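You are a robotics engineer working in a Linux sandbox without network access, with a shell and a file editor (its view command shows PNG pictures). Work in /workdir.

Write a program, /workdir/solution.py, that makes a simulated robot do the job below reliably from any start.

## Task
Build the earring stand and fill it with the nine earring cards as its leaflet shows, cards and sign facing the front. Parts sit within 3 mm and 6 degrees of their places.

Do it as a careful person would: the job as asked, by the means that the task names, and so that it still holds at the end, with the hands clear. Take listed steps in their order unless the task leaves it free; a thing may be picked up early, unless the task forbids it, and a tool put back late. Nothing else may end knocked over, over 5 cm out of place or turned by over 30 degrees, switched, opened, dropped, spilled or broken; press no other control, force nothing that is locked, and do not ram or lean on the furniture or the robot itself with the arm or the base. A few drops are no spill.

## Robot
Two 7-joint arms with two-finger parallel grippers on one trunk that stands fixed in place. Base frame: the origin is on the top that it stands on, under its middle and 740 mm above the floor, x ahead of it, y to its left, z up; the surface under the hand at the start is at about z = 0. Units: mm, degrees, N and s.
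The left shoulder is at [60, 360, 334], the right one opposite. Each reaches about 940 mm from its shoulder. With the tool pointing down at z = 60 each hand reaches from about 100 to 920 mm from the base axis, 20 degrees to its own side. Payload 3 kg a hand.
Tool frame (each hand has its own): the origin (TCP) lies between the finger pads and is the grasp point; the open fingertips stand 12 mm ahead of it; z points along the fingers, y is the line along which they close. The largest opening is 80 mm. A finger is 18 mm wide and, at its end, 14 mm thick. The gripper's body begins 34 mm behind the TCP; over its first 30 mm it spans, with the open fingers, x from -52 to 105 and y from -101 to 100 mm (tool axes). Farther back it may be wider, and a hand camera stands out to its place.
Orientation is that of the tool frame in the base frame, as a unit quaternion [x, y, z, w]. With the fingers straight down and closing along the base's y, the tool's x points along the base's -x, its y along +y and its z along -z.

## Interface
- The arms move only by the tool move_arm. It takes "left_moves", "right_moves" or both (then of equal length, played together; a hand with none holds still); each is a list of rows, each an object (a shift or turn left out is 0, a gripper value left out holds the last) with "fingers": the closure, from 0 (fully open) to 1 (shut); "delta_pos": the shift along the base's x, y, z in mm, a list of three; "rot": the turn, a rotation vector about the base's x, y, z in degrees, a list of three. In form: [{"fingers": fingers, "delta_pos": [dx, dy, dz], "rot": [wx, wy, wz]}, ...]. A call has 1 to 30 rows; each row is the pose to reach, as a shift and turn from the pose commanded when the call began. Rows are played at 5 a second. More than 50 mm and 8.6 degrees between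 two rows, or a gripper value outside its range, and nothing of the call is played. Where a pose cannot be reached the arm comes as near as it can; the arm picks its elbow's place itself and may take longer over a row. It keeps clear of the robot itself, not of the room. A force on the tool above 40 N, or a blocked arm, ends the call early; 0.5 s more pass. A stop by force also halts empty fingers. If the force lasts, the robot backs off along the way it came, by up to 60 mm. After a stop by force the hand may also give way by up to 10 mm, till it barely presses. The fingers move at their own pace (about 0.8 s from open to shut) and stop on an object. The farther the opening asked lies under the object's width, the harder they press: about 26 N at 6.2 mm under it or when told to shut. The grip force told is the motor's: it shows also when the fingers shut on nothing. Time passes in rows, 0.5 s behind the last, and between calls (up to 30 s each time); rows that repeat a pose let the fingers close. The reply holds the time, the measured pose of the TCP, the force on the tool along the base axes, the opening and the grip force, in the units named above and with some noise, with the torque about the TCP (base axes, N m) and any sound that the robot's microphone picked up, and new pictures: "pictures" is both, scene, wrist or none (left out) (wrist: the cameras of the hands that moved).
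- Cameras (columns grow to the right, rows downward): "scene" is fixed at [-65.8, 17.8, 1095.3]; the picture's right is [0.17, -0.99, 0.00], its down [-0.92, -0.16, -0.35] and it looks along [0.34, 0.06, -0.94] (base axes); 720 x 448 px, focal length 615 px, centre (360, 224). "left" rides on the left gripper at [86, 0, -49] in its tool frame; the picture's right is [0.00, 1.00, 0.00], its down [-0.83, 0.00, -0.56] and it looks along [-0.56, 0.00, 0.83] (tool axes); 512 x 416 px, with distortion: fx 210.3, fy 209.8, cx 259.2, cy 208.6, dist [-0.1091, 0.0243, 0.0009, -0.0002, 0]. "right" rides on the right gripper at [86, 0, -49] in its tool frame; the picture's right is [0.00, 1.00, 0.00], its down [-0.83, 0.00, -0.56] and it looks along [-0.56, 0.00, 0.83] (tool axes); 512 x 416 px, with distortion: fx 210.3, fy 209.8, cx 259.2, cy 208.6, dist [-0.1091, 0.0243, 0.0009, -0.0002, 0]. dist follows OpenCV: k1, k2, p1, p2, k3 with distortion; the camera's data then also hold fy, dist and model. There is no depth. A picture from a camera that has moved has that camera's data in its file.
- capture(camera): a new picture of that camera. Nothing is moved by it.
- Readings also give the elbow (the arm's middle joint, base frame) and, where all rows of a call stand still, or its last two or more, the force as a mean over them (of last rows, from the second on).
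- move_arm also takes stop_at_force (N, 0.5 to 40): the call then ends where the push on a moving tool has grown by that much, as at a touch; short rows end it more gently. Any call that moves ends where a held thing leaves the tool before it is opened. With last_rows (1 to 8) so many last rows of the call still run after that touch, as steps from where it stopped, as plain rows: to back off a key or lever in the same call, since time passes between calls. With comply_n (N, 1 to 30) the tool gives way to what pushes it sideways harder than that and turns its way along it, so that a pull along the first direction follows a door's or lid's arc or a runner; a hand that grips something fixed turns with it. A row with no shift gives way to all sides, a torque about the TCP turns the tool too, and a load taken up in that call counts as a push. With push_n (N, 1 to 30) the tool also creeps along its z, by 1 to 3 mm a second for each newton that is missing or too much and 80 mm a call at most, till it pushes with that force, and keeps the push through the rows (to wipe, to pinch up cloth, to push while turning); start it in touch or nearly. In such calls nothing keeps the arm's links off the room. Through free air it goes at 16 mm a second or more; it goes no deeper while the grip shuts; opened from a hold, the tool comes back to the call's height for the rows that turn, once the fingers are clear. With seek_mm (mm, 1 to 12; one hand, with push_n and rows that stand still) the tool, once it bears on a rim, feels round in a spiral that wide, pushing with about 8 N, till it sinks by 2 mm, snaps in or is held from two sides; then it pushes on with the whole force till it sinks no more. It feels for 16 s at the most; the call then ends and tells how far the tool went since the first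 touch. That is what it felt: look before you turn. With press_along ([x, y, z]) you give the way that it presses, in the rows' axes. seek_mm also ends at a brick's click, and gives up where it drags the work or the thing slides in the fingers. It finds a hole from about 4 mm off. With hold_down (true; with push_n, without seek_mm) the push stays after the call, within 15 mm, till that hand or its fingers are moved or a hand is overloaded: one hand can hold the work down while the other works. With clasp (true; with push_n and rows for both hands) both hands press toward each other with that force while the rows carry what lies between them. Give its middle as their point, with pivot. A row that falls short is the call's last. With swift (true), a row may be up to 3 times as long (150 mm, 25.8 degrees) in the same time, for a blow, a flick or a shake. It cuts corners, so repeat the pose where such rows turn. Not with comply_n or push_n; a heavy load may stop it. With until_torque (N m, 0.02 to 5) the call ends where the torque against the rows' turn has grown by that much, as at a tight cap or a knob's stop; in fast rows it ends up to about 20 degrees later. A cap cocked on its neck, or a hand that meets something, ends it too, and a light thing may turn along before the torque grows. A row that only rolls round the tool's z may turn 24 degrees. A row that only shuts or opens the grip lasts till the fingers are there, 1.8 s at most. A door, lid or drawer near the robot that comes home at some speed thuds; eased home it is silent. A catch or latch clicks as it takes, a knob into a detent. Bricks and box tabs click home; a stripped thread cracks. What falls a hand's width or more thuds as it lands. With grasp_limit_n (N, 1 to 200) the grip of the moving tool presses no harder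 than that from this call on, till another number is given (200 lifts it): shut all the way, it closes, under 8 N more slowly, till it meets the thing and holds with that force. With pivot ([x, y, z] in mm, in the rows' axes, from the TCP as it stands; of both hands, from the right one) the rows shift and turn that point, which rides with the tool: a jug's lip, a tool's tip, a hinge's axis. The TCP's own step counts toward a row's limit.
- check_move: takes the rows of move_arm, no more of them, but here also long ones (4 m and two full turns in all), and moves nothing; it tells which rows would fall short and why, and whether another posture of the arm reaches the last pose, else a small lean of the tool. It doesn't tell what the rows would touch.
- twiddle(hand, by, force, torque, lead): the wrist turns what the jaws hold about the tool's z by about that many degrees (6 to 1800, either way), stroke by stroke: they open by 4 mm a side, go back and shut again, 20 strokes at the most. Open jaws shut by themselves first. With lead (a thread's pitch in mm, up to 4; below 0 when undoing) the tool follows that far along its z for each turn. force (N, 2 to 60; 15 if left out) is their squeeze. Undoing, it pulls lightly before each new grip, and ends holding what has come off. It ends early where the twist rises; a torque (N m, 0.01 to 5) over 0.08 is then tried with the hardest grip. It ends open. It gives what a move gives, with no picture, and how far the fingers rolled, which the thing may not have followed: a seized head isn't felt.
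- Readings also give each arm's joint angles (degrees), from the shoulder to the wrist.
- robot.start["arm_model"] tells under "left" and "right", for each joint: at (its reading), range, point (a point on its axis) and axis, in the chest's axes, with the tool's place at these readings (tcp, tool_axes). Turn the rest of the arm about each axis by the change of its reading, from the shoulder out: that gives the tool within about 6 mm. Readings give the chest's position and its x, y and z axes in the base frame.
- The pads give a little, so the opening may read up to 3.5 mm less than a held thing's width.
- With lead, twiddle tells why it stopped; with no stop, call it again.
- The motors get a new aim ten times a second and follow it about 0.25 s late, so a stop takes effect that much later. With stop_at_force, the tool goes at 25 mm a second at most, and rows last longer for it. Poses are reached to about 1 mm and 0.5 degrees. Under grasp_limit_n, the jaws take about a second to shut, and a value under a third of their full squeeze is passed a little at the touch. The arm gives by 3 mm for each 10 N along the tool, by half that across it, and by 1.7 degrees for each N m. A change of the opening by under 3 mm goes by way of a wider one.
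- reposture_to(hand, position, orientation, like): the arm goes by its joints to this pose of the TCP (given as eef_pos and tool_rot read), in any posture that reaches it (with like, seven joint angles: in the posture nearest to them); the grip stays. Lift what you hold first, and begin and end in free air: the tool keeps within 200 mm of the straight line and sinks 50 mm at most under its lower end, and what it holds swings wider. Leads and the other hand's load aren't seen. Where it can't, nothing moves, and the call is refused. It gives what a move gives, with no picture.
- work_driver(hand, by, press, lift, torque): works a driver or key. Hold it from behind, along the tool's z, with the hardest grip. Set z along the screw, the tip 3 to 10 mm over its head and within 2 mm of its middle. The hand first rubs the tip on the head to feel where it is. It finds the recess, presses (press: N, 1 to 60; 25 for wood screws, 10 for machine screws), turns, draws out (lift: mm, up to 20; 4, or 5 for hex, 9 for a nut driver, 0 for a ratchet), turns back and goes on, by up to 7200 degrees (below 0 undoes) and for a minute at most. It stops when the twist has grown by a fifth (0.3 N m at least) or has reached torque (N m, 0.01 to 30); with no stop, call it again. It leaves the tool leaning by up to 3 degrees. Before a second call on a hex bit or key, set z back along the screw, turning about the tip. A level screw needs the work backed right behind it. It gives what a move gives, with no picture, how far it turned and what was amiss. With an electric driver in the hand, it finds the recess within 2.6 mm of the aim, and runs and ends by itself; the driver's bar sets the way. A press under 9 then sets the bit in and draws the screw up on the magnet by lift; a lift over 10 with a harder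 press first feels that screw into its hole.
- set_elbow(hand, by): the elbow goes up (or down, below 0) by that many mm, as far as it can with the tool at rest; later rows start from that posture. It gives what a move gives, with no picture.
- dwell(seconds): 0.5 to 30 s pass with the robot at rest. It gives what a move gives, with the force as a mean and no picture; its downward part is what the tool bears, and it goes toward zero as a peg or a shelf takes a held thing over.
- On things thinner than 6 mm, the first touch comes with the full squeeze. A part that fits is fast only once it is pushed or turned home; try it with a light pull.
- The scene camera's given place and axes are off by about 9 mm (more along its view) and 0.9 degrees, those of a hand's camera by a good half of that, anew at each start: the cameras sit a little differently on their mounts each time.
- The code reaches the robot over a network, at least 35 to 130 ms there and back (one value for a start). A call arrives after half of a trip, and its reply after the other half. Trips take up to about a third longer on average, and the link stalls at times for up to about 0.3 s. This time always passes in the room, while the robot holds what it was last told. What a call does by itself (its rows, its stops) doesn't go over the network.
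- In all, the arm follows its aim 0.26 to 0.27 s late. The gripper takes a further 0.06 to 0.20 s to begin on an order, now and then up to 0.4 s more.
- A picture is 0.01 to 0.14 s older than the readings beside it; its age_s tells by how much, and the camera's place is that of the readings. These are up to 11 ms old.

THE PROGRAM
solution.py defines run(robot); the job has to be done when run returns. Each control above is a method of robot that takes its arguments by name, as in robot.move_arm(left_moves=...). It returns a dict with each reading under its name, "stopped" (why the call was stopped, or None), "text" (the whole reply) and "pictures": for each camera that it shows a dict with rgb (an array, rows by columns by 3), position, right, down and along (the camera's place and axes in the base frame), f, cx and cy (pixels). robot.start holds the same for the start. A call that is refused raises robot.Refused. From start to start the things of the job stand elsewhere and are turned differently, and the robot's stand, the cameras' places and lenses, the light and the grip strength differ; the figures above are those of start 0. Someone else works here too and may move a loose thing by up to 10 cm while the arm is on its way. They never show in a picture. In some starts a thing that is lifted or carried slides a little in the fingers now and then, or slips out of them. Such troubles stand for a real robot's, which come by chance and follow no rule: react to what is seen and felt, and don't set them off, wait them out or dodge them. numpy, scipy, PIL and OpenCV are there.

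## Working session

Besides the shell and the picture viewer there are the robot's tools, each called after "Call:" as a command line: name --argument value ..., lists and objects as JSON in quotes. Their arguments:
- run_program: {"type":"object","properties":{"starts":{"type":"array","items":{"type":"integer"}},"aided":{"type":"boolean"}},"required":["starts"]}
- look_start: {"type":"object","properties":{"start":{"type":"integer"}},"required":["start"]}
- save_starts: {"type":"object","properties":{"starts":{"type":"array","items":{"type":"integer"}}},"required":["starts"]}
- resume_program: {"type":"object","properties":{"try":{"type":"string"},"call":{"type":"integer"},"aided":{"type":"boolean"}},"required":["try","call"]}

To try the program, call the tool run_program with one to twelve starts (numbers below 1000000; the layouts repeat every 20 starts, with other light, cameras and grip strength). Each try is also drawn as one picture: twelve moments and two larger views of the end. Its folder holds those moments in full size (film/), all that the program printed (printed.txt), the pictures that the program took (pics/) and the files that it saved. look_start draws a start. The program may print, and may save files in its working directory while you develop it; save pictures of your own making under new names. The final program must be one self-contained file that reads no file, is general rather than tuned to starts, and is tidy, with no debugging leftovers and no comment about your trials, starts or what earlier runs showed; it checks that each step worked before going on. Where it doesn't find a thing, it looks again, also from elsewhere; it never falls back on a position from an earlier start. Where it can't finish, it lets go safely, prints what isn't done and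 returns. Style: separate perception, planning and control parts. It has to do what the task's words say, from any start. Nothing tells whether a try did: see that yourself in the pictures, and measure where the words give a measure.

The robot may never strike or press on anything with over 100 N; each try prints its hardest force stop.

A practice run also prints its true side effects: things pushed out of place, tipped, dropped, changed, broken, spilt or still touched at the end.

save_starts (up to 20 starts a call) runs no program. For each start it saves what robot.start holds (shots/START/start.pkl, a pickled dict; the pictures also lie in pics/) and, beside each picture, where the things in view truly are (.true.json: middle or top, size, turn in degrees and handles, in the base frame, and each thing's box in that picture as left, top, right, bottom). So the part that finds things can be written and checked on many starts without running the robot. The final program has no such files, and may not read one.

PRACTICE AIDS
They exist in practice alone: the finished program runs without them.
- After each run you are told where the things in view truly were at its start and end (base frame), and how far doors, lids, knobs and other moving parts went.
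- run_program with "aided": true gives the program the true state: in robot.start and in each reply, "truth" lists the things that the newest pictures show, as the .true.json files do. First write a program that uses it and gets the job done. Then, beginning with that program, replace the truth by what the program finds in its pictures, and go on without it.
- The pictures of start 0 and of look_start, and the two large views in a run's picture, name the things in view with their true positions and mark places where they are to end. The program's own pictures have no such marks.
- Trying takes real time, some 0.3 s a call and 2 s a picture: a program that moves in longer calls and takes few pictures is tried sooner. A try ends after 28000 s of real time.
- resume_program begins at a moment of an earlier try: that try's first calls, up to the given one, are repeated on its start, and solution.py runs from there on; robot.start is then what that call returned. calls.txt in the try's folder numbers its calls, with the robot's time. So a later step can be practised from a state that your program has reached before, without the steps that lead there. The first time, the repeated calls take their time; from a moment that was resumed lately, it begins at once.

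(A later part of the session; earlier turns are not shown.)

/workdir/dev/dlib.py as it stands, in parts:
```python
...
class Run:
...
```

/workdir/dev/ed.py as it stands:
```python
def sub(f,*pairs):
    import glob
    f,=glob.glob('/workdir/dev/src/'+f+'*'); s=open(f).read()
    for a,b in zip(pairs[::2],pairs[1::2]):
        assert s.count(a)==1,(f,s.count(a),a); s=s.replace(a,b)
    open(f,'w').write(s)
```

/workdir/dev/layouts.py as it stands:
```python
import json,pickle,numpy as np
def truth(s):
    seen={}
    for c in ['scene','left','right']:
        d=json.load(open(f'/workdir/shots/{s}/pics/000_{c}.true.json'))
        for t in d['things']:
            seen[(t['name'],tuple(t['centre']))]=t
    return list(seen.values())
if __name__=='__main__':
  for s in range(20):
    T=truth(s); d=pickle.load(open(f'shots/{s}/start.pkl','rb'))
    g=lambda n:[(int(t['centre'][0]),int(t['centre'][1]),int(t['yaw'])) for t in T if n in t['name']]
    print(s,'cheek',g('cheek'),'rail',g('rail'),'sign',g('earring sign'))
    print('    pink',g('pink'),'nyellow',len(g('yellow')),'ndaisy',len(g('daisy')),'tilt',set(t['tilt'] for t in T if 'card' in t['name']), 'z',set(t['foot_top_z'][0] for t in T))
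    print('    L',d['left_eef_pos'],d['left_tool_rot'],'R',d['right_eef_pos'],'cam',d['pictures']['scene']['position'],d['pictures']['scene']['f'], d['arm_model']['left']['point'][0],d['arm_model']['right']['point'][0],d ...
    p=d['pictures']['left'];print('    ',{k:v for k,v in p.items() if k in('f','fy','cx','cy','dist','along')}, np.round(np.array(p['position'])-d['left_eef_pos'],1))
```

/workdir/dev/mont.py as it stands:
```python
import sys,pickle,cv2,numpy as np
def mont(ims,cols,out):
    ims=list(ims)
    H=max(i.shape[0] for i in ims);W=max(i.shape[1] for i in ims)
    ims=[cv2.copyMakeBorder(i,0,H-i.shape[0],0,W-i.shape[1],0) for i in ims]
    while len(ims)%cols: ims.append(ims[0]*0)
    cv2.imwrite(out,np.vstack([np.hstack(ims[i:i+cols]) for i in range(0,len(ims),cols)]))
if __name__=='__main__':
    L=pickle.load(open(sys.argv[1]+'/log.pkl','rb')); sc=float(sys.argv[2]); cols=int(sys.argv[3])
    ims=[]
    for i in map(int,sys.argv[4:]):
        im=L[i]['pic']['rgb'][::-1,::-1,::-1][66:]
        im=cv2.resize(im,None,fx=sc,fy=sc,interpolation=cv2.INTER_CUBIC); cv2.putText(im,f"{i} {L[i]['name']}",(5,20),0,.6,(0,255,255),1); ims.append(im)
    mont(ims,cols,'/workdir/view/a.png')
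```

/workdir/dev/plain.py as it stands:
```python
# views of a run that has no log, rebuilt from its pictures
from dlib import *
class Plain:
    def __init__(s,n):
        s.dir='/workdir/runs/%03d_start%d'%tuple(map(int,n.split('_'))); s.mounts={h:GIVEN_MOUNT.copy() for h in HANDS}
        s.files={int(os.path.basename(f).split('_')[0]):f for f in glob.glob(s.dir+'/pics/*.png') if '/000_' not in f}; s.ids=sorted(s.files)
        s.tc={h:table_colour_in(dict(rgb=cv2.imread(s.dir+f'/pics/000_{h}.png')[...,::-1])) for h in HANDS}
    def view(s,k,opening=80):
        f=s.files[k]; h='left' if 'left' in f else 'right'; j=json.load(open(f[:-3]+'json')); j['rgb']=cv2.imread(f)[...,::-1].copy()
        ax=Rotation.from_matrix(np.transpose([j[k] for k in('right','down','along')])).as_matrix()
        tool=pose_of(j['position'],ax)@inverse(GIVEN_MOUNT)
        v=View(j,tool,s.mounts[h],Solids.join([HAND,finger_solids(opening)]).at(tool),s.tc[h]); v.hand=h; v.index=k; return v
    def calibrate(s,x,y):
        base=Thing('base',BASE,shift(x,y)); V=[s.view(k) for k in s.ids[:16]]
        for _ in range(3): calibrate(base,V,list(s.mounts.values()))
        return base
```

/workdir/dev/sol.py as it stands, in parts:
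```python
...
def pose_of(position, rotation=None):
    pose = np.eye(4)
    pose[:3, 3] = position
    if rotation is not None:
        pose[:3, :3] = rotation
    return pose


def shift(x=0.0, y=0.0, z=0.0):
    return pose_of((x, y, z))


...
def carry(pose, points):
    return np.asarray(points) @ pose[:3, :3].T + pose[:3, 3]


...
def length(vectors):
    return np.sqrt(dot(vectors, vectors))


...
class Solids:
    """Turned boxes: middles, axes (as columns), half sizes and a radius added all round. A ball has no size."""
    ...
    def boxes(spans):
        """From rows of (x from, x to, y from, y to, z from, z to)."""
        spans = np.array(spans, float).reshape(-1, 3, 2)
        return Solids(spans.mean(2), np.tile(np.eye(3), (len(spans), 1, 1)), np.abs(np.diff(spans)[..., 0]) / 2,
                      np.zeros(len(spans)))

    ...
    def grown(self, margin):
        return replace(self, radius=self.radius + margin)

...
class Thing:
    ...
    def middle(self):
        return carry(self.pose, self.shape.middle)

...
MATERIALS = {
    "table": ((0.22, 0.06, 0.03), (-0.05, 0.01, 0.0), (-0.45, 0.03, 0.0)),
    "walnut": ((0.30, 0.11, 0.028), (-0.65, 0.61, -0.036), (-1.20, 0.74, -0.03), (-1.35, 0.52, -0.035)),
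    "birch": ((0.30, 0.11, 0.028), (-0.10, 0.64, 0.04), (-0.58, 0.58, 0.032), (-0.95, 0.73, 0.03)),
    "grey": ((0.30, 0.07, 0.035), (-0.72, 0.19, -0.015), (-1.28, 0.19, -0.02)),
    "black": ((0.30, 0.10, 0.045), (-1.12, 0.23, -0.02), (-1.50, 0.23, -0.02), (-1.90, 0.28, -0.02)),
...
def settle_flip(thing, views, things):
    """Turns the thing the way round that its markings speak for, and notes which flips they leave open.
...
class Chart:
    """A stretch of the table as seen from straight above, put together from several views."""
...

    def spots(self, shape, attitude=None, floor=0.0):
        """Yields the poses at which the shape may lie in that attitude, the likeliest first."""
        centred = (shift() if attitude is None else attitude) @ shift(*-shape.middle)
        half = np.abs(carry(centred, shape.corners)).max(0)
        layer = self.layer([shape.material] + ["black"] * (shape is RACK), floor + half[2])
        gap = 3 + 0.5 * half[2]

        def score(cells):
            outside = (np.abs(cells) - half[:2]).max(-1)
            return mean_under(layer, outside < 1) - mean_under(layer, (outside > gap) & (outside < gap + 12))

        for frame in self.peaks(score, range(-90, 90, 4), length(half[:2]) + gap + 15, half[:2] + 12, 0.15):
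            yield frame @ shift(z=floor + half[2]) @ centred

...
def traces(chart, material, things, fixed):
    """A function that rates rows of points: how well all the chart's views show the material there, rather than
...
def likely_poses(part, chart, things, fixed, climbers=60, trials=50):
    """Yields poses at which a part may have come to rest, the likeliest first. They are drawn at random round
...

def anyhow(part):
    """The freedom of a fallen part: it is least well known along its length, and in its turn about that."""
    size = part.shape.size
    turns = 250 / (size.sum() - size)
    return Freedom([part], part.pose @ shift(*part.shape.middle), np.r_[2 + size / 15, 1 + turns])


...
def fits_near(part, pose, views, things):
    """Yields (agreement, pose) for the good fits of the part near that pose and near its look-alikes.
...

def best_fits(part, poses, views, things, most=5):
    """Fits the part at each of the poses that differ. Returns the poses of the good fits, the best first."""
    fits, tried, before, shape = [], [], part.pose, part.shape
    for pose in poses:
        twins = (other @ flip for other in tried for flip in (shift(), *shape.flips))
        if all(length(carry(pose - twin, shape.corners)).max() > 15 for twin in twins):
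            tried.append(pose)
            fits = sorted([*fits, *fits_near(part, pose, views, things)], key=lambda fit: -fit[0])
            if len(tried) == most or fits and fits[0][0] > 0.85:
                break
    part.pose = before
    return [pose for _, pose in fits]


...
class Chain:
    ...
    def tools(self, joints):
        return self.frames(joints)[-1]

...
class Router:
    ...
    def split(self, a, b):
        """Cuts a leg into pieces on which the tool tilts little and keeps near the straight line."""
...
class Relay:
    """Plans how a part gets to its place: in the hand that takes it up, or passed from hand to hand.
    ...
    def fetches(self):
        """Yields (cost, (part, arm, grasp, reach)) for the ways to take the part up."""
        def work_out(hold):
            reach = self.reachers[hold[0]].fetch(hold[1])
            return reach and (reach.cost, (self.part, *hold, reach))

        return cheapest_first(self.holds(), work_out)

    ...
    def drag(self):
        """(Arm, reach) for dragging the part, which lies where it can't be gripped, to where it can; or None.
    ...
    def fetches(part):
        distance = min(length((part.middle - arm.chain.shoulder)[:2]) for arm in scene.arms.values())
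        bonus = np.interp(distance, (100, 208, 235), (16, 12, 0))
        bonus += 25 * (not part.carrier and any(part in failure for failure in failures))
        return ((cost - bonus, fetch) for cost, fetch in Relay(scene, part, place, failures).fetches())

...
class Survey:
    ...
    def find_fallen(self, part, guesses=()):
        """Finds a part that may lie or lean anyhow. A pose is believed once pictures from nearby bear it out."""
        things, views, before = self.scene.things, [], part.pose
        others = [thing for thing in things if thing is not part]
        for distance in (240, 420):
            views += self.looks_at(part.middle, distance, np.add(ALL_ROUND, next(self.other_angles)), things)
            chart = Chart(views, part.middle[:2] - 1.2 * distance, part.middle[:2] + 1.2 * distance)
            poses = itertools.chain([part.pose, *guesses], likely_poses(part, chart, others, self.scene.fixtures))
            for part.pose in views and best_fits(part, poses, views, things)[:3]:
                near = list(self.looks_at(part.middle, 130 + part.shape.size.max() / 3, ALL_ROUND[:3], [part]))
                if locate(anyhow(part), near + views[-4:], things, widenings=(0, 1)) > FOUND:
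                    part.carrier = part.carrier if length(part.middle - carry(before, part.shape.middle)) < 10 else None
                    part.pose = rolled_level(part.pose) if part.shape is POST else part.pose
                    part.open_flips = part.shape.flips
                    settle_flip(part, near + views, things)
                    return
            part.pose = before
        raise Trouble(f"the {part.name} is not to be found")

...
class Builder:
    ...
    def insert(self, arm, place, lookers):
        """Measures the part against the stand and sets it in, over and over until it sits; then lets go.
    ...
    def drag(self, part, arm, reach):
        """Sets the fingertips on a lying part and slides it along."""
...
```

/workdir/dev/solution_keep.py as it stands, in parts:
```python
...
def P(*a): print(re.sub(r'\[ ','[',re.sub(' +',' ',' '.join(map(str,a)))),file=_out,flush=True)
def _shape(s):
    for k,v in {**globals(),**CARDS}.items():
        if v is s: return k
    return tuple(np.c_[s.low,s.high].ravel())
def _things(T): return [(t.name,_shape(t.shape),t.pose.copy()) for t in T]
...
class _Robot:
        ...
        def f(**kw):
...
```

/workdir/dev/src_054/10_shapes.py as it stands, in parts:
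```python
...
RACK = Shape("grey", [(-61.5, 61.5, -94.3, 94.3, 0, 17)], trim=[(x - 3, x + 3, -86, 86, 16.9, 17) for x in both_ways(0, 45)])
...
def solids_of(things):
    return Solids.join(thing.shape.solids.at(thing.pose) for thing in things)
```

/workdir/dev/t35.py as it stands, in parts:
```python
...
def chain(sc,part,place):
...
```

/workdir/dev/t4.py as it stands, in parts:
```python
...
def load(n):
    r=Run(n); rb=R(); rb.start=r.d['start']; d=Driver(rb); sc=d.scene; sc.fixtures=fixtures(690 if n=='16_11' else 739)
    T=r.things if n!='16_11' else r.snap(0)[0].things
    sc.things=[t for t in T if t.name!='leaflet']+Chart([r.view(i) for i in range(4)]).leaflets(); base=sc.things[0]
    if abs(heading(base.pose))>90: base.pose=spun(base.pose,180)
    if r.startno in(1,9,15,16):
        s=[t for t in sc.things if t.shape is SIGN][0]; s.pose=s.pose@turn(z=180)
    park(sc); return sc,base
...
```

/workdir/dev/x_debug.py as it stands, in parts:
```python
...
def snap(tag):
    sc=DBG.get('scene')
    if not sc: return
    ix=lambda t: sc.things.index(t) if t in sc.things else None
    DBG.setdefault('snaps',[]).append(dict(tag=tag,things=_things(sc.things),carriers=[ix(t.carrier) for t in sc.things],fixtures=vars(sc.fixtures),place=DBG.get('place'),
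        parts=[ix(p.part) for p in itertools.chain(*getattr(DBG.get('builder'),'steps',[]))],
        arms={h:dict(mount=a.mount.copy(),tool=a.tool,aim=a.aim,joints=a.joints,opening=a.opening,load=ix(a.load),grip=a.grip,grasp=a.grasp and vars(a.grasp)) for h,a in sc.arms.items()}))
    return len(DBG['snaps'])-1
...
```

```bash
cd /workdir; dev/py - <<'E'
import sys; sys.path.insert(0,'dev')
from plain import *
p=Plain('55_234')
L=[l.split() for l in open(p.dir+'/calls.txt')]
caps=[int(l[0]) for l in L if 'capture' in l]
for k,c in zip(p.ids,caps):
    if 740<float(L[c-1][1])<1080:
        j=json.load(open(p.files[k][:-3]+'json')); pos=np.array(j['position']); a=np.array(j['along']); print(k,c,L[c-1][1],p.files[k].split('_')[-1][:1],np.round(pos),np.round(pos-a*pos[2]/a[2])[:2])
E
```

```text
508 457 758.9 l [368. 358. 309.] [370. 354.]
510 459 760.0 r [261. 200. 251.] [ 957. 1398.]
522 470 778.4 l [370. 359. 308.] [370. 353.]
524 472 779.5 r [261. 200. 251.] [ 957. 1398.]
531 479 795.4 l [343. 452. 209.] [335. 501.]
543 490 816.8 l [355. 285. 266.] [450. 283.]
550 497 828.3 r [250. 196. 218.] [502. 372.]
558 505 840.8 r [304. 374. 246.] [387. 188.]
563 510 845.6 r [516. 287. 230.] [282. 227.]
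579 525 871.2 r [292. 210. 192.] [261. 202.]
586 532 879.2 r [245. 140. 214.] [317. 302.]
590 536 883.7 r [215. 243. 214.] [393. 232.]
594 540 888.0 r [313. 212. 238.] [398. 213.]
598 544 892.2 r [243. 180. 215.] [387. 285.]
601 547 895.1 r [243. 243. 216.] [421. 233.]
605 551 899.5 r [310. 212. 241.] [396. 213.]
612 557 905.5 r [248. 155. 161.] [381. 305.]
617 562 910.6 r [240. 243. 219.] [421. 232.]
621 566 914.7 r [303. 224. 443.] [508. 282.]
626 571 921.3 r [378. -28. 314.] [378. 580.]
634 579 933.0 l [140. 481. 310.] [488. 348.]
640 585 940.3 l [594. 466. 335.] [185. 128.]
644 588 951.3 l [316. 338. 252.] [448. 222.]
651 595 962.6 r [251. 179. 209.] [502. 391.]
660 604 974.8 l [376. 477. 167.] [453. 233.]
668 612 986.9 r [519. 166. 187.] [214. 420.]
674 618 999.9 l [354. 211. 178.] [364. 178.]
683 626 1008.4 l [310.  62. 152.] [406. 239.]
691 634 1021.4 r [244. 216. 207.] [412. 252.]
697 640 1032.4 l [334. 208. 177.] [390. 187.]
703 646 1038.6 l [355. 118. 145.] [377. 202.]
710 653 1046.5 l [339. 251. 171.] [388. 171.]
713 656 1049.9 l [339. 286. 445.] [499. 282.]
718 660 1054.2 l [205.  82. 350.] [554. 338.]
724 666 1061.1 l [205. 488. 351.] [488. 336.]
729 671 1068.2 l [616. 284. 371.] [180. 288.]
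```

```bash
cd /workdir; ls runs/*_start{14,34,54,74,94,114,134,154,174,194}/dbg.pkl 2>/dev/null; grep -n "^==\|FETCH" runs/049_start174/dbg.txt runs/048_start154/dbg.txt 2>/dev/null | grep -A1 "top rail" | cut -c1-150 | head -40; sed -n 80,140p dev/dlib.py; python3 -c "
import cv2,numpy as np,glob
d='runs/055_start234/pics/'
ims=[cv2.imread(glob.glob(d+'%d_*.png'%n)[0]) for n in (543,550,558,563,621,626,634,640,531)]
cv2.imwrite('view/a.png',np.vstack([np.hstack(ims[i:i+3]) for i in (0,3,6)]))"
```

```text
runs/013_start14/dbg.pkl
runs/024_start54/dbg.pkl
runs/025_start54/dbg.pkl
runs/027_start54/dbg.pkl
runs/037_start74/dbg.pkl
runs/042_start94/dbg.pkl
runs/046_start134/dbg.pkl
runs/048_start154/dbg.pkl
runs/048_start174/dbg.pkl
runs/049_start194/dbg.pkl
runs/050_start194/dbg.pkl
runs/048_start154/dbg.txt:124:== top rail call 276 t 447 snap 15
runs/048_start154/dbg.txt:125: FETCH rail [242.84 -116.2 0. ] right grasp [0. 0. 17.5] [0. -0.14 -0.99] w18 r0 cost 2.0 [41. 16. 14. 165. 30. 5. -155.
--
runs/048_start154/dbg.txt:144:== middle card on the top rail call 312 t 510 snap 19
runs/048_start154/dbg.txt:145: FETCH drop card [323.15 572.36 5. ] left grasp [0. 0. 62.] [0. 0. -1.] w1.5 r0 cost 0.8 [-30. 5. -7. 166. 5. 9. -123.] 
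runs/048_start154/dbg.txt:168:== left card on the top rail call 349 t 617 snap 25
runs/048_start154/dbg.txt:169: FETCH hoop card [242.48 500.73 5. ] left grasp [0. 13. 67.] [0. -0.57 -0.82] w1.5 r0 cost 1.4 [-62. 1. 9. 167. 37. 44. 
runs/048_start154/dbg.txt:190:== right card on the top rail call 386 t 697 snap 28
runs/048_start154/dbg.txt:191: FETCH hoop card [332.4 514.64 5. ] left grasp [0. 0. 67.] [0. -0.36 -0.93] w1.5 r0 cost 0.4 [-28. 3. -4. 162. 42. 30. 2
        f=glob.glob(s.dir+f'/pics/000_{h}.png') or [s.pics[next(i for i,e in enumerate(s.d['views']) if e['hand']==h)]]
        return table_colour_in(dict(rgb=cv2.imread(f[0])[...,::-1]))
    def view(s,i,mount=None):
        e=s.d['views'][i]; v=View(dict(e['pic'],rgb=cv2.imread(s.pics[i])[...,::-1].copy()),e['tool'],s.mounts[e['hand']] if mount is None else mount,Solids(**e['cover']),s.tc(e['hand'])); v.hand=e['hand']; v.index=i%len(s.pics); return v
    def fit(s,k,after=True):
        r=s.d['fits'][k]; T=things_of(r['before']); V=[s.view(i,m) for i,m in zip(r['views'],r['mounts'])]; f=Freedom(T[:r['n']],r['frame'],r['spread'],r.get('loose',1))
        for v,sl in zip(V,r['slack' if after else 'slack0']): v.slack=sl
        if after: f.set(r['six'])
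        return f,V,T,[T[i] for i in r['anchors']]
    def snap(s,k):
        class R: start=s.d['start']
        e=s.d['snaps'][k]; d=Driver(R); sc=d.scene; sc.things=things_of(e['things']); sc.fixtures=Solids(**e['fixtures']); sc.meeting_y=meeting_line(Solids(*(v[6:] for v in e['fixtures'].values())))
        g=lambda i:None if i is None else sc.things[i]
        for t,c in zip(sc.things,e['carriers']): t.carrier=g(c)
        for h,a in e['arms'].items(): vars(sc.arms[h]).update(a,load=g(a['load']),grasp=a['grasp'] and Grasp(**a['grasp']))
        places=leaflet_places(sc.things[0]) if sc.things else []
        for p,i in zip(places,e['parts']): p.part=g(i)
        return sc,places,next((p for p in places if p.name==e['place']),None)
def show_fits(r,ks,cols=4,W=400,H=330,after=True):
    ims=[]
    for k in ks:
        f,V,T,A=r.fit(k,after)
        for v in V:
            im=draw(v,f.things,T,sc=3,pad=30); c=min(W/im.shape[1],H/im.shape[0]); im=cv2.resize(im,None,fx=c,fy=c,interpolation=cv2.INTER_AREA)
            cv2.putText(im,f'{k}/{v.index}',(3,14),0,.5,(0,255,255),1); ims.append(im)
    mont(ims,cols,'/workdir/view/a.png')
def show_views(r,ks,cols=3,c=1):
    ims=[]
    for k in ks:
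        v=r.view(k); ims.append(cv2.resize(draw(v,[],[],sc=1,label=f'{v.index} {v.hand}'),None,fx=c,fy=c,interpolation=cv2.INTER_AREA))
    mont(ims,cols,'/workdir/view/a.png')
```

View /workdir/view/a.png

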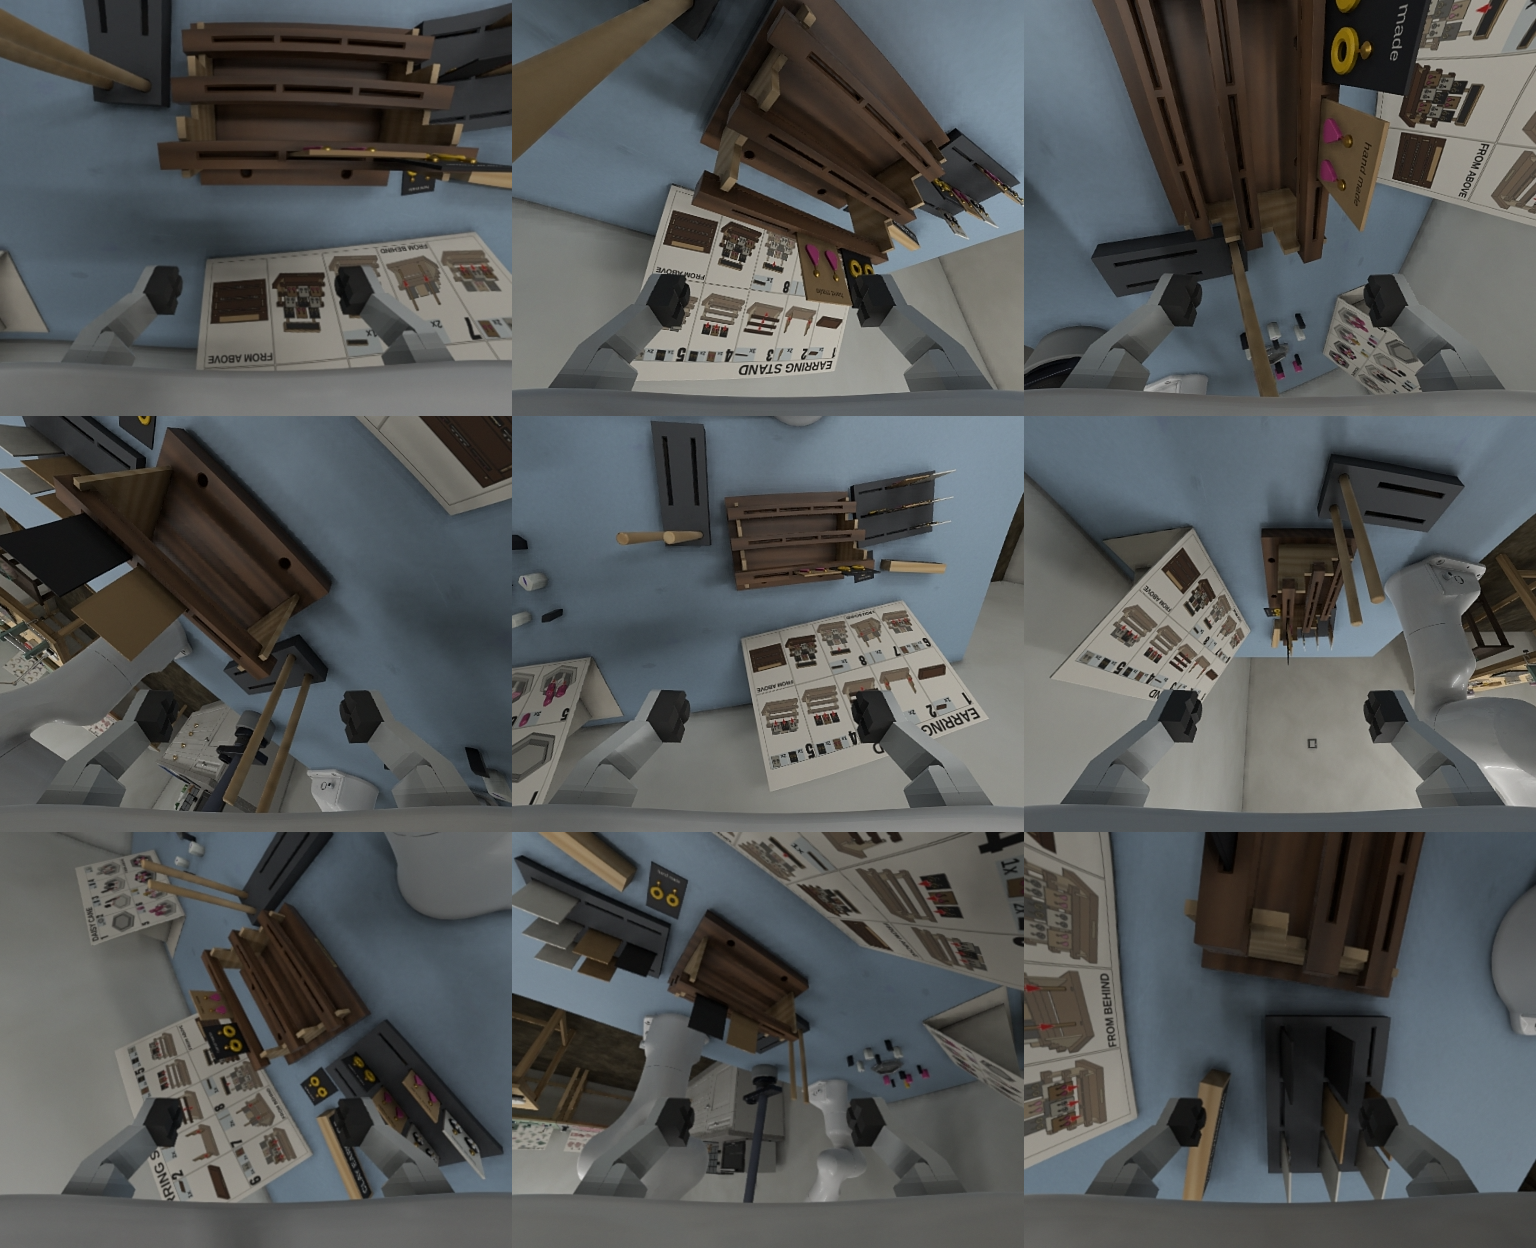

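```bash
cd /workdir; cat > dev/t234.py <<'E'
import sys; sys.path.insert(0,'/workdir/dev')
from plain import *
def setup():
    p=Plain('55_234'); base=p.calibrate(330,330)
    scene,places,place=Run('48_154').snap(28)
    part=min((t for t in scene.things if t.name=='hoop card'),key=lambda t:length(t.middle[:2]-(330,514))); part.carrier=None
    part.pose=shift(368,278,0)
    return p,scene,places,place,part
E
dev/py - <<'E'
import sys; sys.path.insert(0,'dev')
from t234 import *
p,scene,places,place,part=setup()
things=scene.things; others=[t for t in things if t is not part]
V=[p.view(k) for k in (543,550,558,563,621,626,634,640)]
c=part.middle.copy()
chart=Chart(V,c[:2]-504,c[:2]+504)
t=time.time(); P=list(likely_poses(part,chart,others,scene.fixtures)); print(time.time()-t)
rating=traces(chart,part.shape.material,others,scene.fixtures)
for q in P[:60:3]: print(carry(q,part.shape.middle).round(0),q[:3,0],rating(carry(q,part.shape.inner)[None]).mean().round(2))
R=rating(chart.grid+Z)
im=np.clip(128+R*300,0,255).astype('u1')[::-1,::-1]; cv2.imwrite('view/a.png',cv2.resize(im,None,fx=3,fy=3))
i=np.unravel_index(length(chart.grid-(400,485,0)).argmin(),R.shape); print(R[i[0]-8:i[0]+9:2,i[1]-8:i[1]+9:2].round(2))
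print(MATERIALS, part.shape.material)
E
```

```text
4.689089298248291
[358. 213.  30.] [ 0.   -1.    0.03] 0.03
[356. 212.   4.] [-0.01 -1.    0.03] 0.04
[357. 212.  28.] [ 0.01 -1.   -0.  ] 0.05
[299. 212.  37.] [0.01 1.   0.07] 0.03
[352. 212.   1.] [ 0.   -1.    0.03] 0.02
[369. 213.  -3.] [ 0.03  1.   -0.  ] 0.04
[310. 213.   9.] [-0.   -1.    0.02] 0.05
[309. 213.   7.] [-0.01 -1.   -0.02] 0.04
[314. 221.  -3.] [-0.01 -0.8  -0.6 ] 0.03
[383. 214.  -0.] [-0.03  1.    0.05] 0.02
[363. 213.  34.] [ 0.01  1.   -0.03] 0.03
[318. 214.  15.] [0.   1.   0.08] 0.02
[313. 213.  16.] [0.   1.   0.03] 0.0
[289. 214.  29.] [-0.01 -1.    0.07] 0.01
[306. 220. -12.] [-0.   -0.95 -0.32] 0.0
[313. 235.   4.] [-0.51  0.07 -0.86] -0.01
[289. 217.  25.] [-0.15 -0.99  0.  ] -0.0
[312. 231.   4.] [-0.56 -0.59  0.57] -0.0
[367. 277.   1.] [-0.68 -0.23  0.69] -0.0
[293. 163.  32.] [-0.89 -0.45 -0.01] 0.01
[[-0.09 -0.12 -0.12  0.11  0.17  0.16  0.15  0.15  0.13]
 [-0.09 -0.12 -0.12  0.02  0.16  0.06  0.03  0.12 -0.02]
 [-0.09 -0.12 -0.12 -0.05 -0.07 -0.15 -0.13 -0.03 -0.14]
 [-0.09 -0.12 -0.12 -0.1  -0.09 -0.13 -0.13 -0.14 -0.14]
 [-0.09 -0.14 -0.14 -0.1  -0.1  -0.13 -0.13 -0.06 -0.05]
 [-0.09 -0.12 -0.12 -0.12  0.1  -0.13 -0.16  0.01  0.09]
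 [-0.09 -0.08 -0.04 -0.05  0.3   0.02 -0.15  0.1   0.17]
 [-0.12 -0.15 -0.15 -0.15  0.11  0.3   0.28  0.26  0.24]
 [-0.17 -0.17 -0.17 -0.18 -0.04  0.32 -0.08 -0.12 -0.02]]
{'table': ((0.22, 0.06, 0.03), (-0.05, 0.01, 0.0), (-0.45, 0.03, 0.0)), 'walnut': ((0.3, 0.11, 0.028), (-0.65, 0.61, -0.036), (-1.2, 0.74, -0.03), (-1.35, 0.52, -0.035)), 'birch': ((0.3, 0.11, 0.028), (-0.1, 0.64, 0.04), (-0.58, 0.58, 0.032), (-0.95, 0.73, 0.03)), 'grey': ((0.3, 0.07, 0.035), (-0.72, 0.19, -0.015), (-1.28, 0.19, -0.02)), 'black': ((0.3, 0.1, 0.045), (-1.12, 0.23, -0.02), (-1.5, 0.23, -0.02), (-1.9, 0.28, -0.02)), 'kraft': ((0.3, 0.13, 0.032), (0.0, 0.7, 0.04), (-0.45, 0.71, 0.04), (-1.05, 0.73, 0.035)), 'white': ((0.3, 0.08, 0.03), (0.05, 0.28, 0.0), (-0.52, 0.29, 0.0), (-0.7, 0.41, 0.0))} black
```

View /workdir/view/a.png

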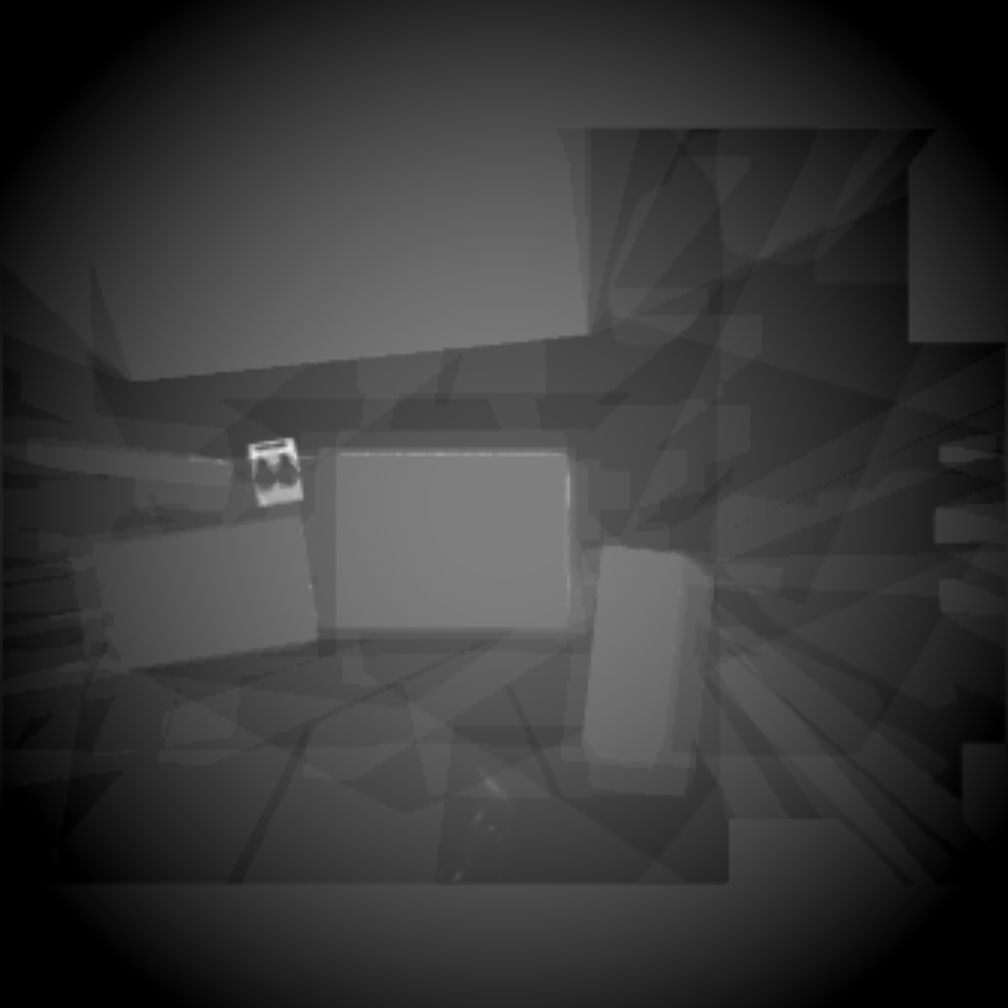

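```bash
cd /workdir; ls dev/*.py | tr '\n' ' '; cat dev/src/31_routes.py
```

```text
dev/b1.py dev/c1.py dev/c2.py dev/c3.py dev/cal0.py dev/cal1.py dev/dlib.py dev/ed.py dev/ends.py dev/ev.py dev/final_054.py dev/fr.py dev/gaps.py dev/lay.py dev/layouts.py dev/mkres.py dev/mont.py dev/o2.py dev/ortho.py dev/plain.py dev/sol.py dev/solution_keep.py dev/t1.py dev/t10.py dev/t11.py dev/t12.py dev/t13.py dev/t14.py dev/t15.py dev/t16.py dev/t17.py dev/t18.py dev/t19.py dev/t2.py dev/t20.py dev/t21.py dev/t22.py dev/t23.py dev/t234.py dev/t24.py dev/t25.py dev/t26.py dev/t27.py dev/t28.py dev/t29.py dev/t3.py dev/t30.py dev/t31.py dev/t32.py dev/t33.py dev/t34.py dev/t35.py dev/t36.py dev/t37.py dev/t38.py dev/t39.py dev/t4.py dev/t40.py dev/t41.py dev/t42.py dev/t43.py dev/t44.py dev/t45.py dev/t46.py dev/t47.py dev/t48.py dev/t49.py dev/t5.py dev/t50.py dev/t51.py dev/t52.py dev/t53.py dev/t6.py dev/t7.py dev/t8.py dev/t9.py dev/x_debug.py dev/x_drop.py dev/x_go.py dev/x_go1.py dev/x_job.py dev/x_one.py dev/x_probe.py dev/x_res.py dev/x_survey.py dev/x_tmp.py dev/xlib.py AMPLE = 30.0


def hand_room(gripper, tools, obstacles, enough=AMPLE):
    """The gap round the gripper at each of the poses."""
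    return gripper.at(tools).gaps(obstacles, enough).reshape(len(tools), -1).min(1)


def link_gaps(chain, joints, gripper, obstacles):
    """For each posture the gaps of the arm's links to each obstacle, to each other and to the gripper."""
    balls, tools = chain.balls(joints), chain.tools(joints)
    outer = obstacles.distances(balls[..., :3].reshape(-1, 3)).reshape(*balls.shape[:2], -1) - balls[..., 3:]
    trunk = np.concatenate([np.tile(chain.foot(), (len(balls), 1, 1)), balls[:, :7] + (0, 0, 0, 14)], axis=1)
    wrist = balls[:, -7:, None]
    folded = length(wrist[..., :3] - trunk[:, None, :, :3]) - wrist[..., 3] - trunk[:, None, :, 3]
    limb = np.concatenate([trunk, balls[:, 15:18]], axis=1)
    local = (limb[..., :3] - tools[:, None, :3, 3]) @ tools[:, :3, :3]
    own = gripper.distances(local.reshape(-1, 3)).reshape(*limb.shape[:2], -1) - limb[..., 3:]
    return np.c_[outer.min(1), folded.min((1, 2)) - 2, own.min(1) - 10]


def nearest_posture(chain, tool, joints):
    postures = chain.postures(tool)
    return postures[length(postures - joints).argmin()] if len(postures) else None


def best_postures(arm, tools, gripper, obstacles):
    """The cost and the postures of the easiest way through a row of nearby poses, or None."""
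    rows = [arm.chain.postures(tools[0])]
    for before, tool in zip(tools, tools[1:]):
        postures = arm.chain.postures(tool)
        if not len(postures) or not len(rows[0]):
            return None
        change = length(rows[-1][:, None] - postures)
        smooth = change.min(1) < 8 + np.dot(apart(before, tool), (0.5, 2.5))
        rows = [row[smooth] for row in rows + [postures[change.argmin(1)]]]
    if not len(rows[0]):
        return None
    cost = np.max([arm.chain.strain(row) for row in rows], axis=0) + length(rows[-1] - arm.joints) / 400
    order = np.argsort(cost)[::len(cost) // 24 + 1]
    room = np.min([link_gaps(arm.chain, row[order], gripper, obstacles) for row in rows], axis=(0, 2))
    cost = np.where(room > 4, cost[order] + 4 * np.maximum(1 - room / AMPLE, 0) ** 2, np.inf)
    return (cost.min(), [row[order[cost.argmin()]] for row in rows]) if np.isfinite(cost.min()) else None


def cost_of(option):
    return option[0]


def cheapest_first(options, work_out):
    """Takes (rough cost, option) in rising order and yields (cost, result) in rising order.
    work_out(option) gives (further cost, result) or None, and is put off as long as can be."""
    ready = []
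    for index, (rough, option) in enumerate(options):
        while ready and ready[0][0] <= rough + 0.5:
            yield heapq.heappop(ready)[::2]
        found = work_out(option)
        if found:
            heapq.heappush(ready, (rough + found[0], index, found[1]))
    yield from (entry[::2] for entry in sorted(ready))


class Router:
    """Finds a way for one arm to a goal, as a row of postures between which its joints turn evenly.
    `barred` are pairs of postures between which the robot has refused to move.
    It keeps away from the postures in which the arm has met something."""
    ROOMY, TIGHT = (24, 14), (13, 6)
    SWEEP = np.array([1.5, 1.5, 1.0, 1.0, 0.6, 0.6, 0.35])
    RANDOM = np.random.default_rng(0)

    def __init__(self, scene, arm, goal, barred=()):
        self.chain, self.ends, self.barred = arm.chain, np.array([arm.joints, goal]), barred
        self.gripper, self.obstacles = arm.gripper(), scene.obstacles(arm)
        self.shunned = np.reshape([joints for joints in arm.knocks if np.abs(joints - arm.joints).max() > 8], (-1, 1, 7))
        self.end_gaps = [np.minimum(gaps, np.maximum(gaps.min(1, keepdims=True), 4)) for gaps in self.gaps(self.ends)]

    def gaps(self, joints):
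        """The gripper's and the links' gaps to each obstacle, for each posture."""
        hand = self.gripper.at(self.chain.tools(joints)).gaps(self.obstacles, AMPLE)
        return hand.reshape(len(joints), -1, hand.shape[1]).min(1), link_gaps(self.chain, joints, self.gripper, self.obstacles)

    def are_clear(self, joints, margins):
        """Which postures keep the margins. Near a tight end less will do, and next to nothing only
        toward those obstacles that are as close at that end."""
        gone = np.abs(joints[:, None] - self.ends).max(-1, keepdims=True)
        clear = [np.all(gaps > np.clip(end + 0.3 * gone - 4, np.minimum(end - 1, 3), margin).min(1), axis=1)
                 for gaps, end, margin in zip(self.gaps(joints), self.end_gaps, margins)]
        return np.all([*clear, *(np.abs(joints - self.shunned).max(-1) > 8)], axis=0)

    def free_share(self, a, b, margins):
        """How much of the way from a to b keeps the margins."""
        shares = np.linspace(0, 1, int(np.abs(b - a).max() / 2.5) + 3)
        near_ends = shares[1] * np.array([0.25, 0.55, 1.5])
        shares, free = np.sort(np.r_[shares, near_ends, 1 - near_ends]), 0
        for joints in filter(len, np.split(a + (b - a) * shares[1:, None], (6, 18))):
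            clear = self.are_clear(joints, margins)
            free += np.argmin([*clear, False])
            if not clear.all():
                break
        return shares[free]

    def is_barred(self, a, b):
        return any(np.abs(np.subtract(leg, pair)).max() < 0.1 * np.abs(leg[1] - leg[0]).max() + 1
                   for pair in self.barred for leg in itertools.pairwise([a, *self.split(a, b)]))

    def shortened(self, path, margins):
        """The path without those postures that can be left out. Its own legs count as free."""
        if len(path) < 3:
            return path
        skips = (k for k in range(len(path) - 1, 1, -1)
                 if not self.is_barred(path[0], path[k]) and self.free_share(path[0], path[k], margins) == 1)
        return path[:1] + self.shortened(path[next(skips, 1):], margins)

    def plain_path(self, margins):
        """A path that goes straight, or that lifts the tool at either end; or None."""
        lifted = [[nearest_posture(self.chain, shift(z=lift) @ self.chain.tools(end)[0], end) for lift in (0, 40, 100, 180)]
                  for end in self.ends]
        lifted = [[joints for joints in row if joints is not None and self.free_share(end, joints, margins) == 1]
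                  for end, row in zip(self.ends, lifted)]
        return next(([self.ends[0], a, b, self.ends[1]] for a, b in itertools.product(*lifted)
                     if not self.is_barred(a, b) and self.free_share(a, b, margins) == 1), None)

    def grow(self, tree, toward, margins):
        """Lengthens the nearest of the tree's paths toward a posture. Returns how much of the way was free."""
        path = tree[length((np.array([path[-1] for path in tree]) - toward) * self.SWEEP).argmin()]
        share = 0 if self.is_barred(path[-1], toward) else self.free_share(path[-1], toward, margins)
        if share == 1 or share * np.abs(toward - path[-1]).max() > 4:
            tree.append(path + [path[-1] + (toward - path[-1]) * (1 if share == 1 else 0.75 * share)])
        return share

    def winding_path(self, margins, trials):
        """Grows a tree of paths at random from either end until the two meet. Returns that path, or None."""
        random, trees = self.RANDOM, [[[end]] for end in self.ends]
        for one, other in itertools.islice(itertools.cycle((trees, trees[::-1])), trials):
            joints = random.normal(one[random.integers(len(one))][-1], random.choice((8, 20, 50)) / np.sqrt(self.SWEEP))
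            if (self.grow(one, np.clip(joints, self.chain.low + 8, self.chain.high - 8), margins)
                    and self.grow(other, one[-1][-1], margins) == 1):
                return trees[0][-1] + trees[1][-1][-2::-1]
        return None

    def route(self):
        for margins, trials in ((self.ROOMY, 400), (self.TIGHT, 1500)):
            if path := self.plain_path(margins) or self.winding_path(margins, trials):
                path = self.shortened(path, margins)
                return [joints for leg in itertools.pairwise(path) for joints in self.split(*leg)]
        return None

    def split(self, a, b):
        """Cuts a leg into pieces on which the tool tilts little and keeps near the straight line."""
        tools = self.chain.tools(np.linspace(a, b, 9))
        places, ups = tools[:, :3, 3], tools[:, 2, :3]
        bow = length(places - np.linspace(places[0], places[-1], 9)).max()
        if bow < 120 and (ups @ ups[0]).min() > 0.9 and places[:, 2].min() > min(places[0, 2], places[-1, 2]) - 30:
            return [b]
        return self.split(a, (a + b) / 2) + self.split((a + b) / 2, b)


@dataclass
class Sight:
    """A wish for a picture: of which points, along which compass direction and dip, and from how far.
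    `swing` tells how freely the direction may differ, `roll_cost` how firm the wish for the camera's roll is."""
    points: np.ndarray
    azimuth: float
    dip: float
    distance: float
    swing: float = 30.0
    roll: float = 180.0
    roll_cost: float = 0.3


def showing(arm):
    """The posture in which the arm shows its load to the other: the front, if it is open which way round it is."""
    turned_away = (arm.chain.tools(SHOWING)[0] @ arm.grip)[1, 0] * arm.side < 0
    return np.r_[SHOWING[:6], SHOWING[6] - 180] if turned_away and arm.load.open_flips else SHOWING


def face_sights(part):
    """Wishes for a picture of either broad side of a part in the air."""
    normal = part.pose[:3, part.shape.size.argmin()]
    return [Sight(carry(part.pose, part.shape.inner[:12]), np.degrees(np.arctan2(y, x)),
                  np.clip(np.degrees(np.arcsin(-z)), 20, 70), 110 + part.shape.size.max() / 2) for x, y, z in (normal, -normal)]


def viewpoints(scene, arm, sight, subjects, partner_postures):
    """Yields (cost, posture) for pictures that come near the wish. The subjects don't count as hiding the points."""
    obstacles, gripper = scene.obstacles(arm, (), partner_postures), arm.gripper()
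    cover = Solids.join([solids_of(thing for thing in scene.things if thing not in subjects), scene.partner(arm).solids()])
    points = np.reshape(sight.points, (-1, 3))
    rolls = {sight.roll + off: sight.roll_cost * abs(off) / 90 for off in range(-135, 181, 45)}
    to_tool = np.array([turn(y=90) @ turn(z=roll - 90) @ turn(x=-15) @ inverse(arm.mount) for roll in rolls])
    options = []
    for swung, dipped, farther in itertools.product(np.arange(-2, 2.1, 0.5), (-12, 0, 12, 24), (1, 1.3, 1.7)):
        eye = (shift(*points.mean(0)) @ turn(z=sight.azimuth + swung * sight.swing) @ turn(y=sight.dip + dipped)
               @ shift(-sight.distance * farther))
        cost = swung ** 2 + (dipped / 15) ** 2 + 4 * (farther - 1) + 8 * cover.hide(eye[:3, 3], points).mean()
        options += [(cost + extra, tool) for extra, tool in zip(rolls.values(), eye @ to_tool)]

    def work_out(tool):
        found = hand_room(gripper, [tool], obstacles)[0] > 18 and best_postures(arm, [tool], gripper, obstacles)
        return found and (found[0], found[1][0])

    return cheapest_first(sorted(options, key=cost_of), work_out)
```

```bash
cd /workdir; grep -n "spots(" dev/src/*.py; grep -n "flips" dev/src/10_shapes.py; grep -ln "likely_poses" dev/t*.py; dev/py - <<'E'
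import sys; sys.path.insert(0,'dev')
from ed import sub
sub('22','''    def spots(self, shape, attitude=None, floor=0.0):
        """Yields the poses at which the shape may lie in that attitude, the likeliest first."""
        centred = (shift() if attitude is None else attitude) @ shift(*-shape.middle)''',
'''    def spots(self, shape, attitude=shift(), cover=Solids.boxes([])):
        """Yields the poses at which the shape may lie in that attitude, the likeliest first."""
        centred = attitude @ shift(*-shape.middle)''',
'(shape is RACK), floor + half[2])','(shape is RACK), half[2], cover)',
'shift(z=floor + half[2]) @ centred','shift(z=half[2]) @ centred',
'''def anyhow(part):''','''def flat_poses(part, chart, things):
    """The two likeliest poses at which a part may lie on the table with a broad side up."""
    attitude = pose_of((0, 0, 0), np.roll(np.eye(3), 2 - part.shape.size.argmin(), axis=0))
    yield from itertools.islice(chart.spots(part.shape, attitude, solids_of(things).grown(2)), 2)


def anyhow(part):''',
'views, things, most=5)','views, things, most=7)')
sub('50','''            poses = itertools.chain([part.pose, *guesses], likely_poses(part, chart, others, self.scene.fixtures))''',
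'''            poses = itertools.chain([part.pose, *guesses], flat_poses(part, chart, others),
                                    likely_poses(part, chart, others, self.scene.fixtures))''')
E
dev/build.sh lib; dev/py - <<'E'
import sys; sys.path.insert(0,'dev')
from t234 import *
p,scene,places,place,part=setup()
things=scene.things; others=[t for t in things if t is not part]
V=[p.view(k) for k in (543,550,558,563,621,626,634,640)]
c=part.middle.copy()
for n,d in ((4,288),(8,504)):
    chart=Chart(V[:n],c[:2]-d,c[:2]+d)
    t=time.time(); P=list(flat_poses(part,chart,others)); print(time.time()-t)
    for q in P:
        print(carry(q,part.shape.middle).round(0),q[:3,0],q[:3,2],[(round(a,2),carry(x,part.shape.middle).round(0),x[:3,0],x[:3,2]) for a,x in fits_near(part,q,V[:n],things)])
part.pose=best_fits(part,P,V,things)[0]; part.open_flips=part.shape.flips; settle_flip(part,V,things); print(part.pose)
t=time.time(); r=Relay(scene,part,place); f=next(r.fetches(),None); print(f and (f[0],f[1][1].hand,f[1][2].pose),time.time()-t)
if not f: d=r.drag(); print(d and (d[0].hand,d[1].tools[1][:3,3],d[1].tools[-2][:3,3]),time.time()-t)
E
cat > solution.py <<'E'
def run(robot):
    print(robot.start["text"][:2500])
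    for c in ("left","right","scene"): robot.capture(camera=c)
E
```

```text
dev/src/22_find.py:58:    def spots(self, shape, attitude=None, floor=0.0):
dev/src/50_survey.py:53:                spots = chart.spots(shape)
dev/src/50_survey.py:108:                     for spot in chart.spots(carrier.shape, attitude))
63:    """A kind of thing: boxes, less hollows, of one material. Its flips are the turns about its middle
64:    that leave its outline as it is, so that only its markings tell them apart; its near flips change the outline
67:    def __init__(self, material, boxes, hollows=(), edges=(), markings=(), flips=(), near_flips=(), trim=()):
75:        self.flips, self.near_flips = ([turn_about(self.middle, *flip) for flip in kind] for kind in (flips, near_flips))
100:    return Shape(material, [(-0.75, 0.75, -25, 25, 0, 66)], markings=[front], flips=HALF_TURNS, near_flips=[(90, 0, 0)],
113:             flips=[(0, 0, 180)])
116:              near_flips=[(-127.3, 0, 127.3)])
123:             flips=[(0, roll, 0) for roll in (90, 180, 270)])
130:             flips=HALF_TURNS, near_flips=[(0, 90, 0)], trim=[(-11.1, -11, -74, 74, 3, 33)])
166:    `open_flips` are those of its shape's flips that no picture has ruled out yet."""
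171:    open_flips: list = ()
dev/t18.py
dev/t19.py
0.1809532642364502
[398. 506.   1.] [0. 0. 1.] [1.   0.07 0.  ] [(np.float64(0.67), array([399., 505.,   1.]), array([ 0.  , -0.01,  1.  ]), array([ 0.99,  0.14, -0.  ]))]
[443. 509.   1.] [0. 0. 1.] [1. 0. 0.] [(np.float64(0.66), array([399., 505.,   2.]), array([ 0.02, -0.  ,  1.  ]), array([ 0.99,  0.15, -0.01]))]
0.7179677486419678
[-112. -100.    1.] [0. 0. 1.] [0.03 1.   0.  ] []
[398. 506.   1.] [0. 0. 1.] [1.   0.07 0.  ] [(np.float64(0.76), array([399., 504.,   2.]), array([0., 0., 1.]), array([ 0.99,  0.15, -0.  ]))]
[[ -0.    -0.15   0.99 365.97]
 [  0.     0.99   0.15 499.51]
 [ -1.     0.    -0.     1.91]
 [  0.     0.     0.     1.  ]]
None 3.9349403381347656
('left', array([396.81, 504.44,  17.43]), array([436.81, 504.44,  17.43])) 8.483324527740479
```

Call:
resume_program --try "055_start230" --call 257

```text
start 230: the program ran to its end; ended at 430 s after 3 calls; force stops 1, the hardest at 40 N; side effects: ds rail2 is still touched; picture: runs/056_start230/film.png
truly, at the start (base frame, mm): stepped cheek middle [422.0, -197.0, 66.0], turned -92.0 degrees; sign post middle [522.0, -201.0, 112.0], turned -92.0 degrees; stepped cheek middle [420.0, -240.0, 66.0], turned -92.0 degrees; sign post middle [520.0, -244.0, 112.0], turned -92.0 degrees; slotted rail middle [414.0, -305.0, 10.0], turned -2.0 degrees; slotted rail middle [356.0, -350.0, 10.0], turned 3.0 degrees; slotted rail middle [320.0, -436.0, 10.0], turned -6.0 degrees; earring sign middle [474.0, 196.0, 18.0], turned -98.0 degrees; pink drop earring card middle [285.0, 240.0, 38.0], turned -75.0 degrees; daisy earring card middle [269.0, 297.0, 38.0], turned -75.0 degrees; pink drop earring card middle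 [328.0, 252.0, 38.0], turned -75.0 degrees; daisy earring card middle [313.0, 309.0, 38.0], turned -75.0 degrees; yellow hoop earring card middle [301.0, 183.0, 38.0], turned -75.0 degrees; daisy earring card middle [356.0, 321.0, 38.0], turned -75.0 degrees; yellow hoop earring card middle [344.0, 195.0, 38.0], turned -75.0 degrees; pink drop earring card middle [372.0, 264.0, 38.0], turned -75.0 degrees
truly, at the end (base frame, mm): stepped cheek middle [322.0, 77.0, 66.0], turned -90.0 degrees; sign post middle [522.0, -200.0, 112.0], turned -92.0 degrees; stepped cheek middle [322.0, -117.0, 66.0], turned -90.0 degrees; slotted rail middle [275.0, -20.0, 55.0], turned 90.0 degrees; slotted rail middle [321.0, -19.0, 89.0], turned 90.0 degrees; slotted rail middle [368.0, -21.0, 154.0], turned 90.0 degrees; earring sign middle [474.0, 196.0, 18.0], turned -98.0 degrees; pink drop earring card middle [285.0, 240.0, 38.0], turned -75.0 degrees; daisy earring card middle [269.0, 297.0, 38.0], turned -75.0 degrees; pink drop earring card middle [328.0, 252.0, 38.0], turned -75.0 degrees; daisy earring card middle [313.0, 309.0, 38.0], turned -75.0 degrees; yellow hoop earring card middle [388.0, 207.0, 38.0], turned -75.0 degrees; earring stand base middle [330.0, -20.0, 13.0], turned -90.0 degrees; card block middle [332.0, 253.0, 8.0], turned -75.0 degrees; parts block middle [445.0, -219.0, 13.0], turned -92.0 degrees; earring stand leaflet middle [626.0, 220.0, 133.0], turned -89.0 degrees
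t: 429.9
left_eef_pos: [700.6, 521.8, 642.4]
left_tool_rot: [0.246, 0.561, -0.323, 0.722]
left_wrist_force: [-4.2, -1.1, -1.8]
left_torque: [-0.04, 0.15, 0.09]
left_width: 78.2
left_grasp_force: 0.1
left_joint angles: [-94.3, 61.8, 106.0, 101.5, 44.9, 34.1, -96.4]
left_elbow: [120.0, 633.1, 500.7]
right_eef_pos: [368.5, 19.5, 161.9]
right_tool_rot: [-0.704, 0.707, -0.048, -0.051]
right_wrist_force: [0.4, -0.2, -0.3]
right_torque: [0.03, 0.02, -0.01]
right_width: 17.9
right_grasp_force: 20.5
right_joint angles: [51.4, 8.5, 0.6, 134.5, -7.1, 43.8, -32.4]
right_elbow: [140.5, -255.9, 632.5]
chest position: [0.1, 0.1, 334.0]
chest axes: [[1.0, -0.0002, 0.0001], [0.0002, 1.0, 0.0], [-0.0001, 0.0, 1.0]]
stops so far: 1, the hardest at 40 N
stopped (left hand): the force on the tool passed its limit at 40 N (the readings are from after the stop); the commanded pose is now the measured one
```

```bash
cd /workdir; cp solution.py dev/probe_only.py; cp dev/final_054.py solution.py
```

```text
(no output)
```

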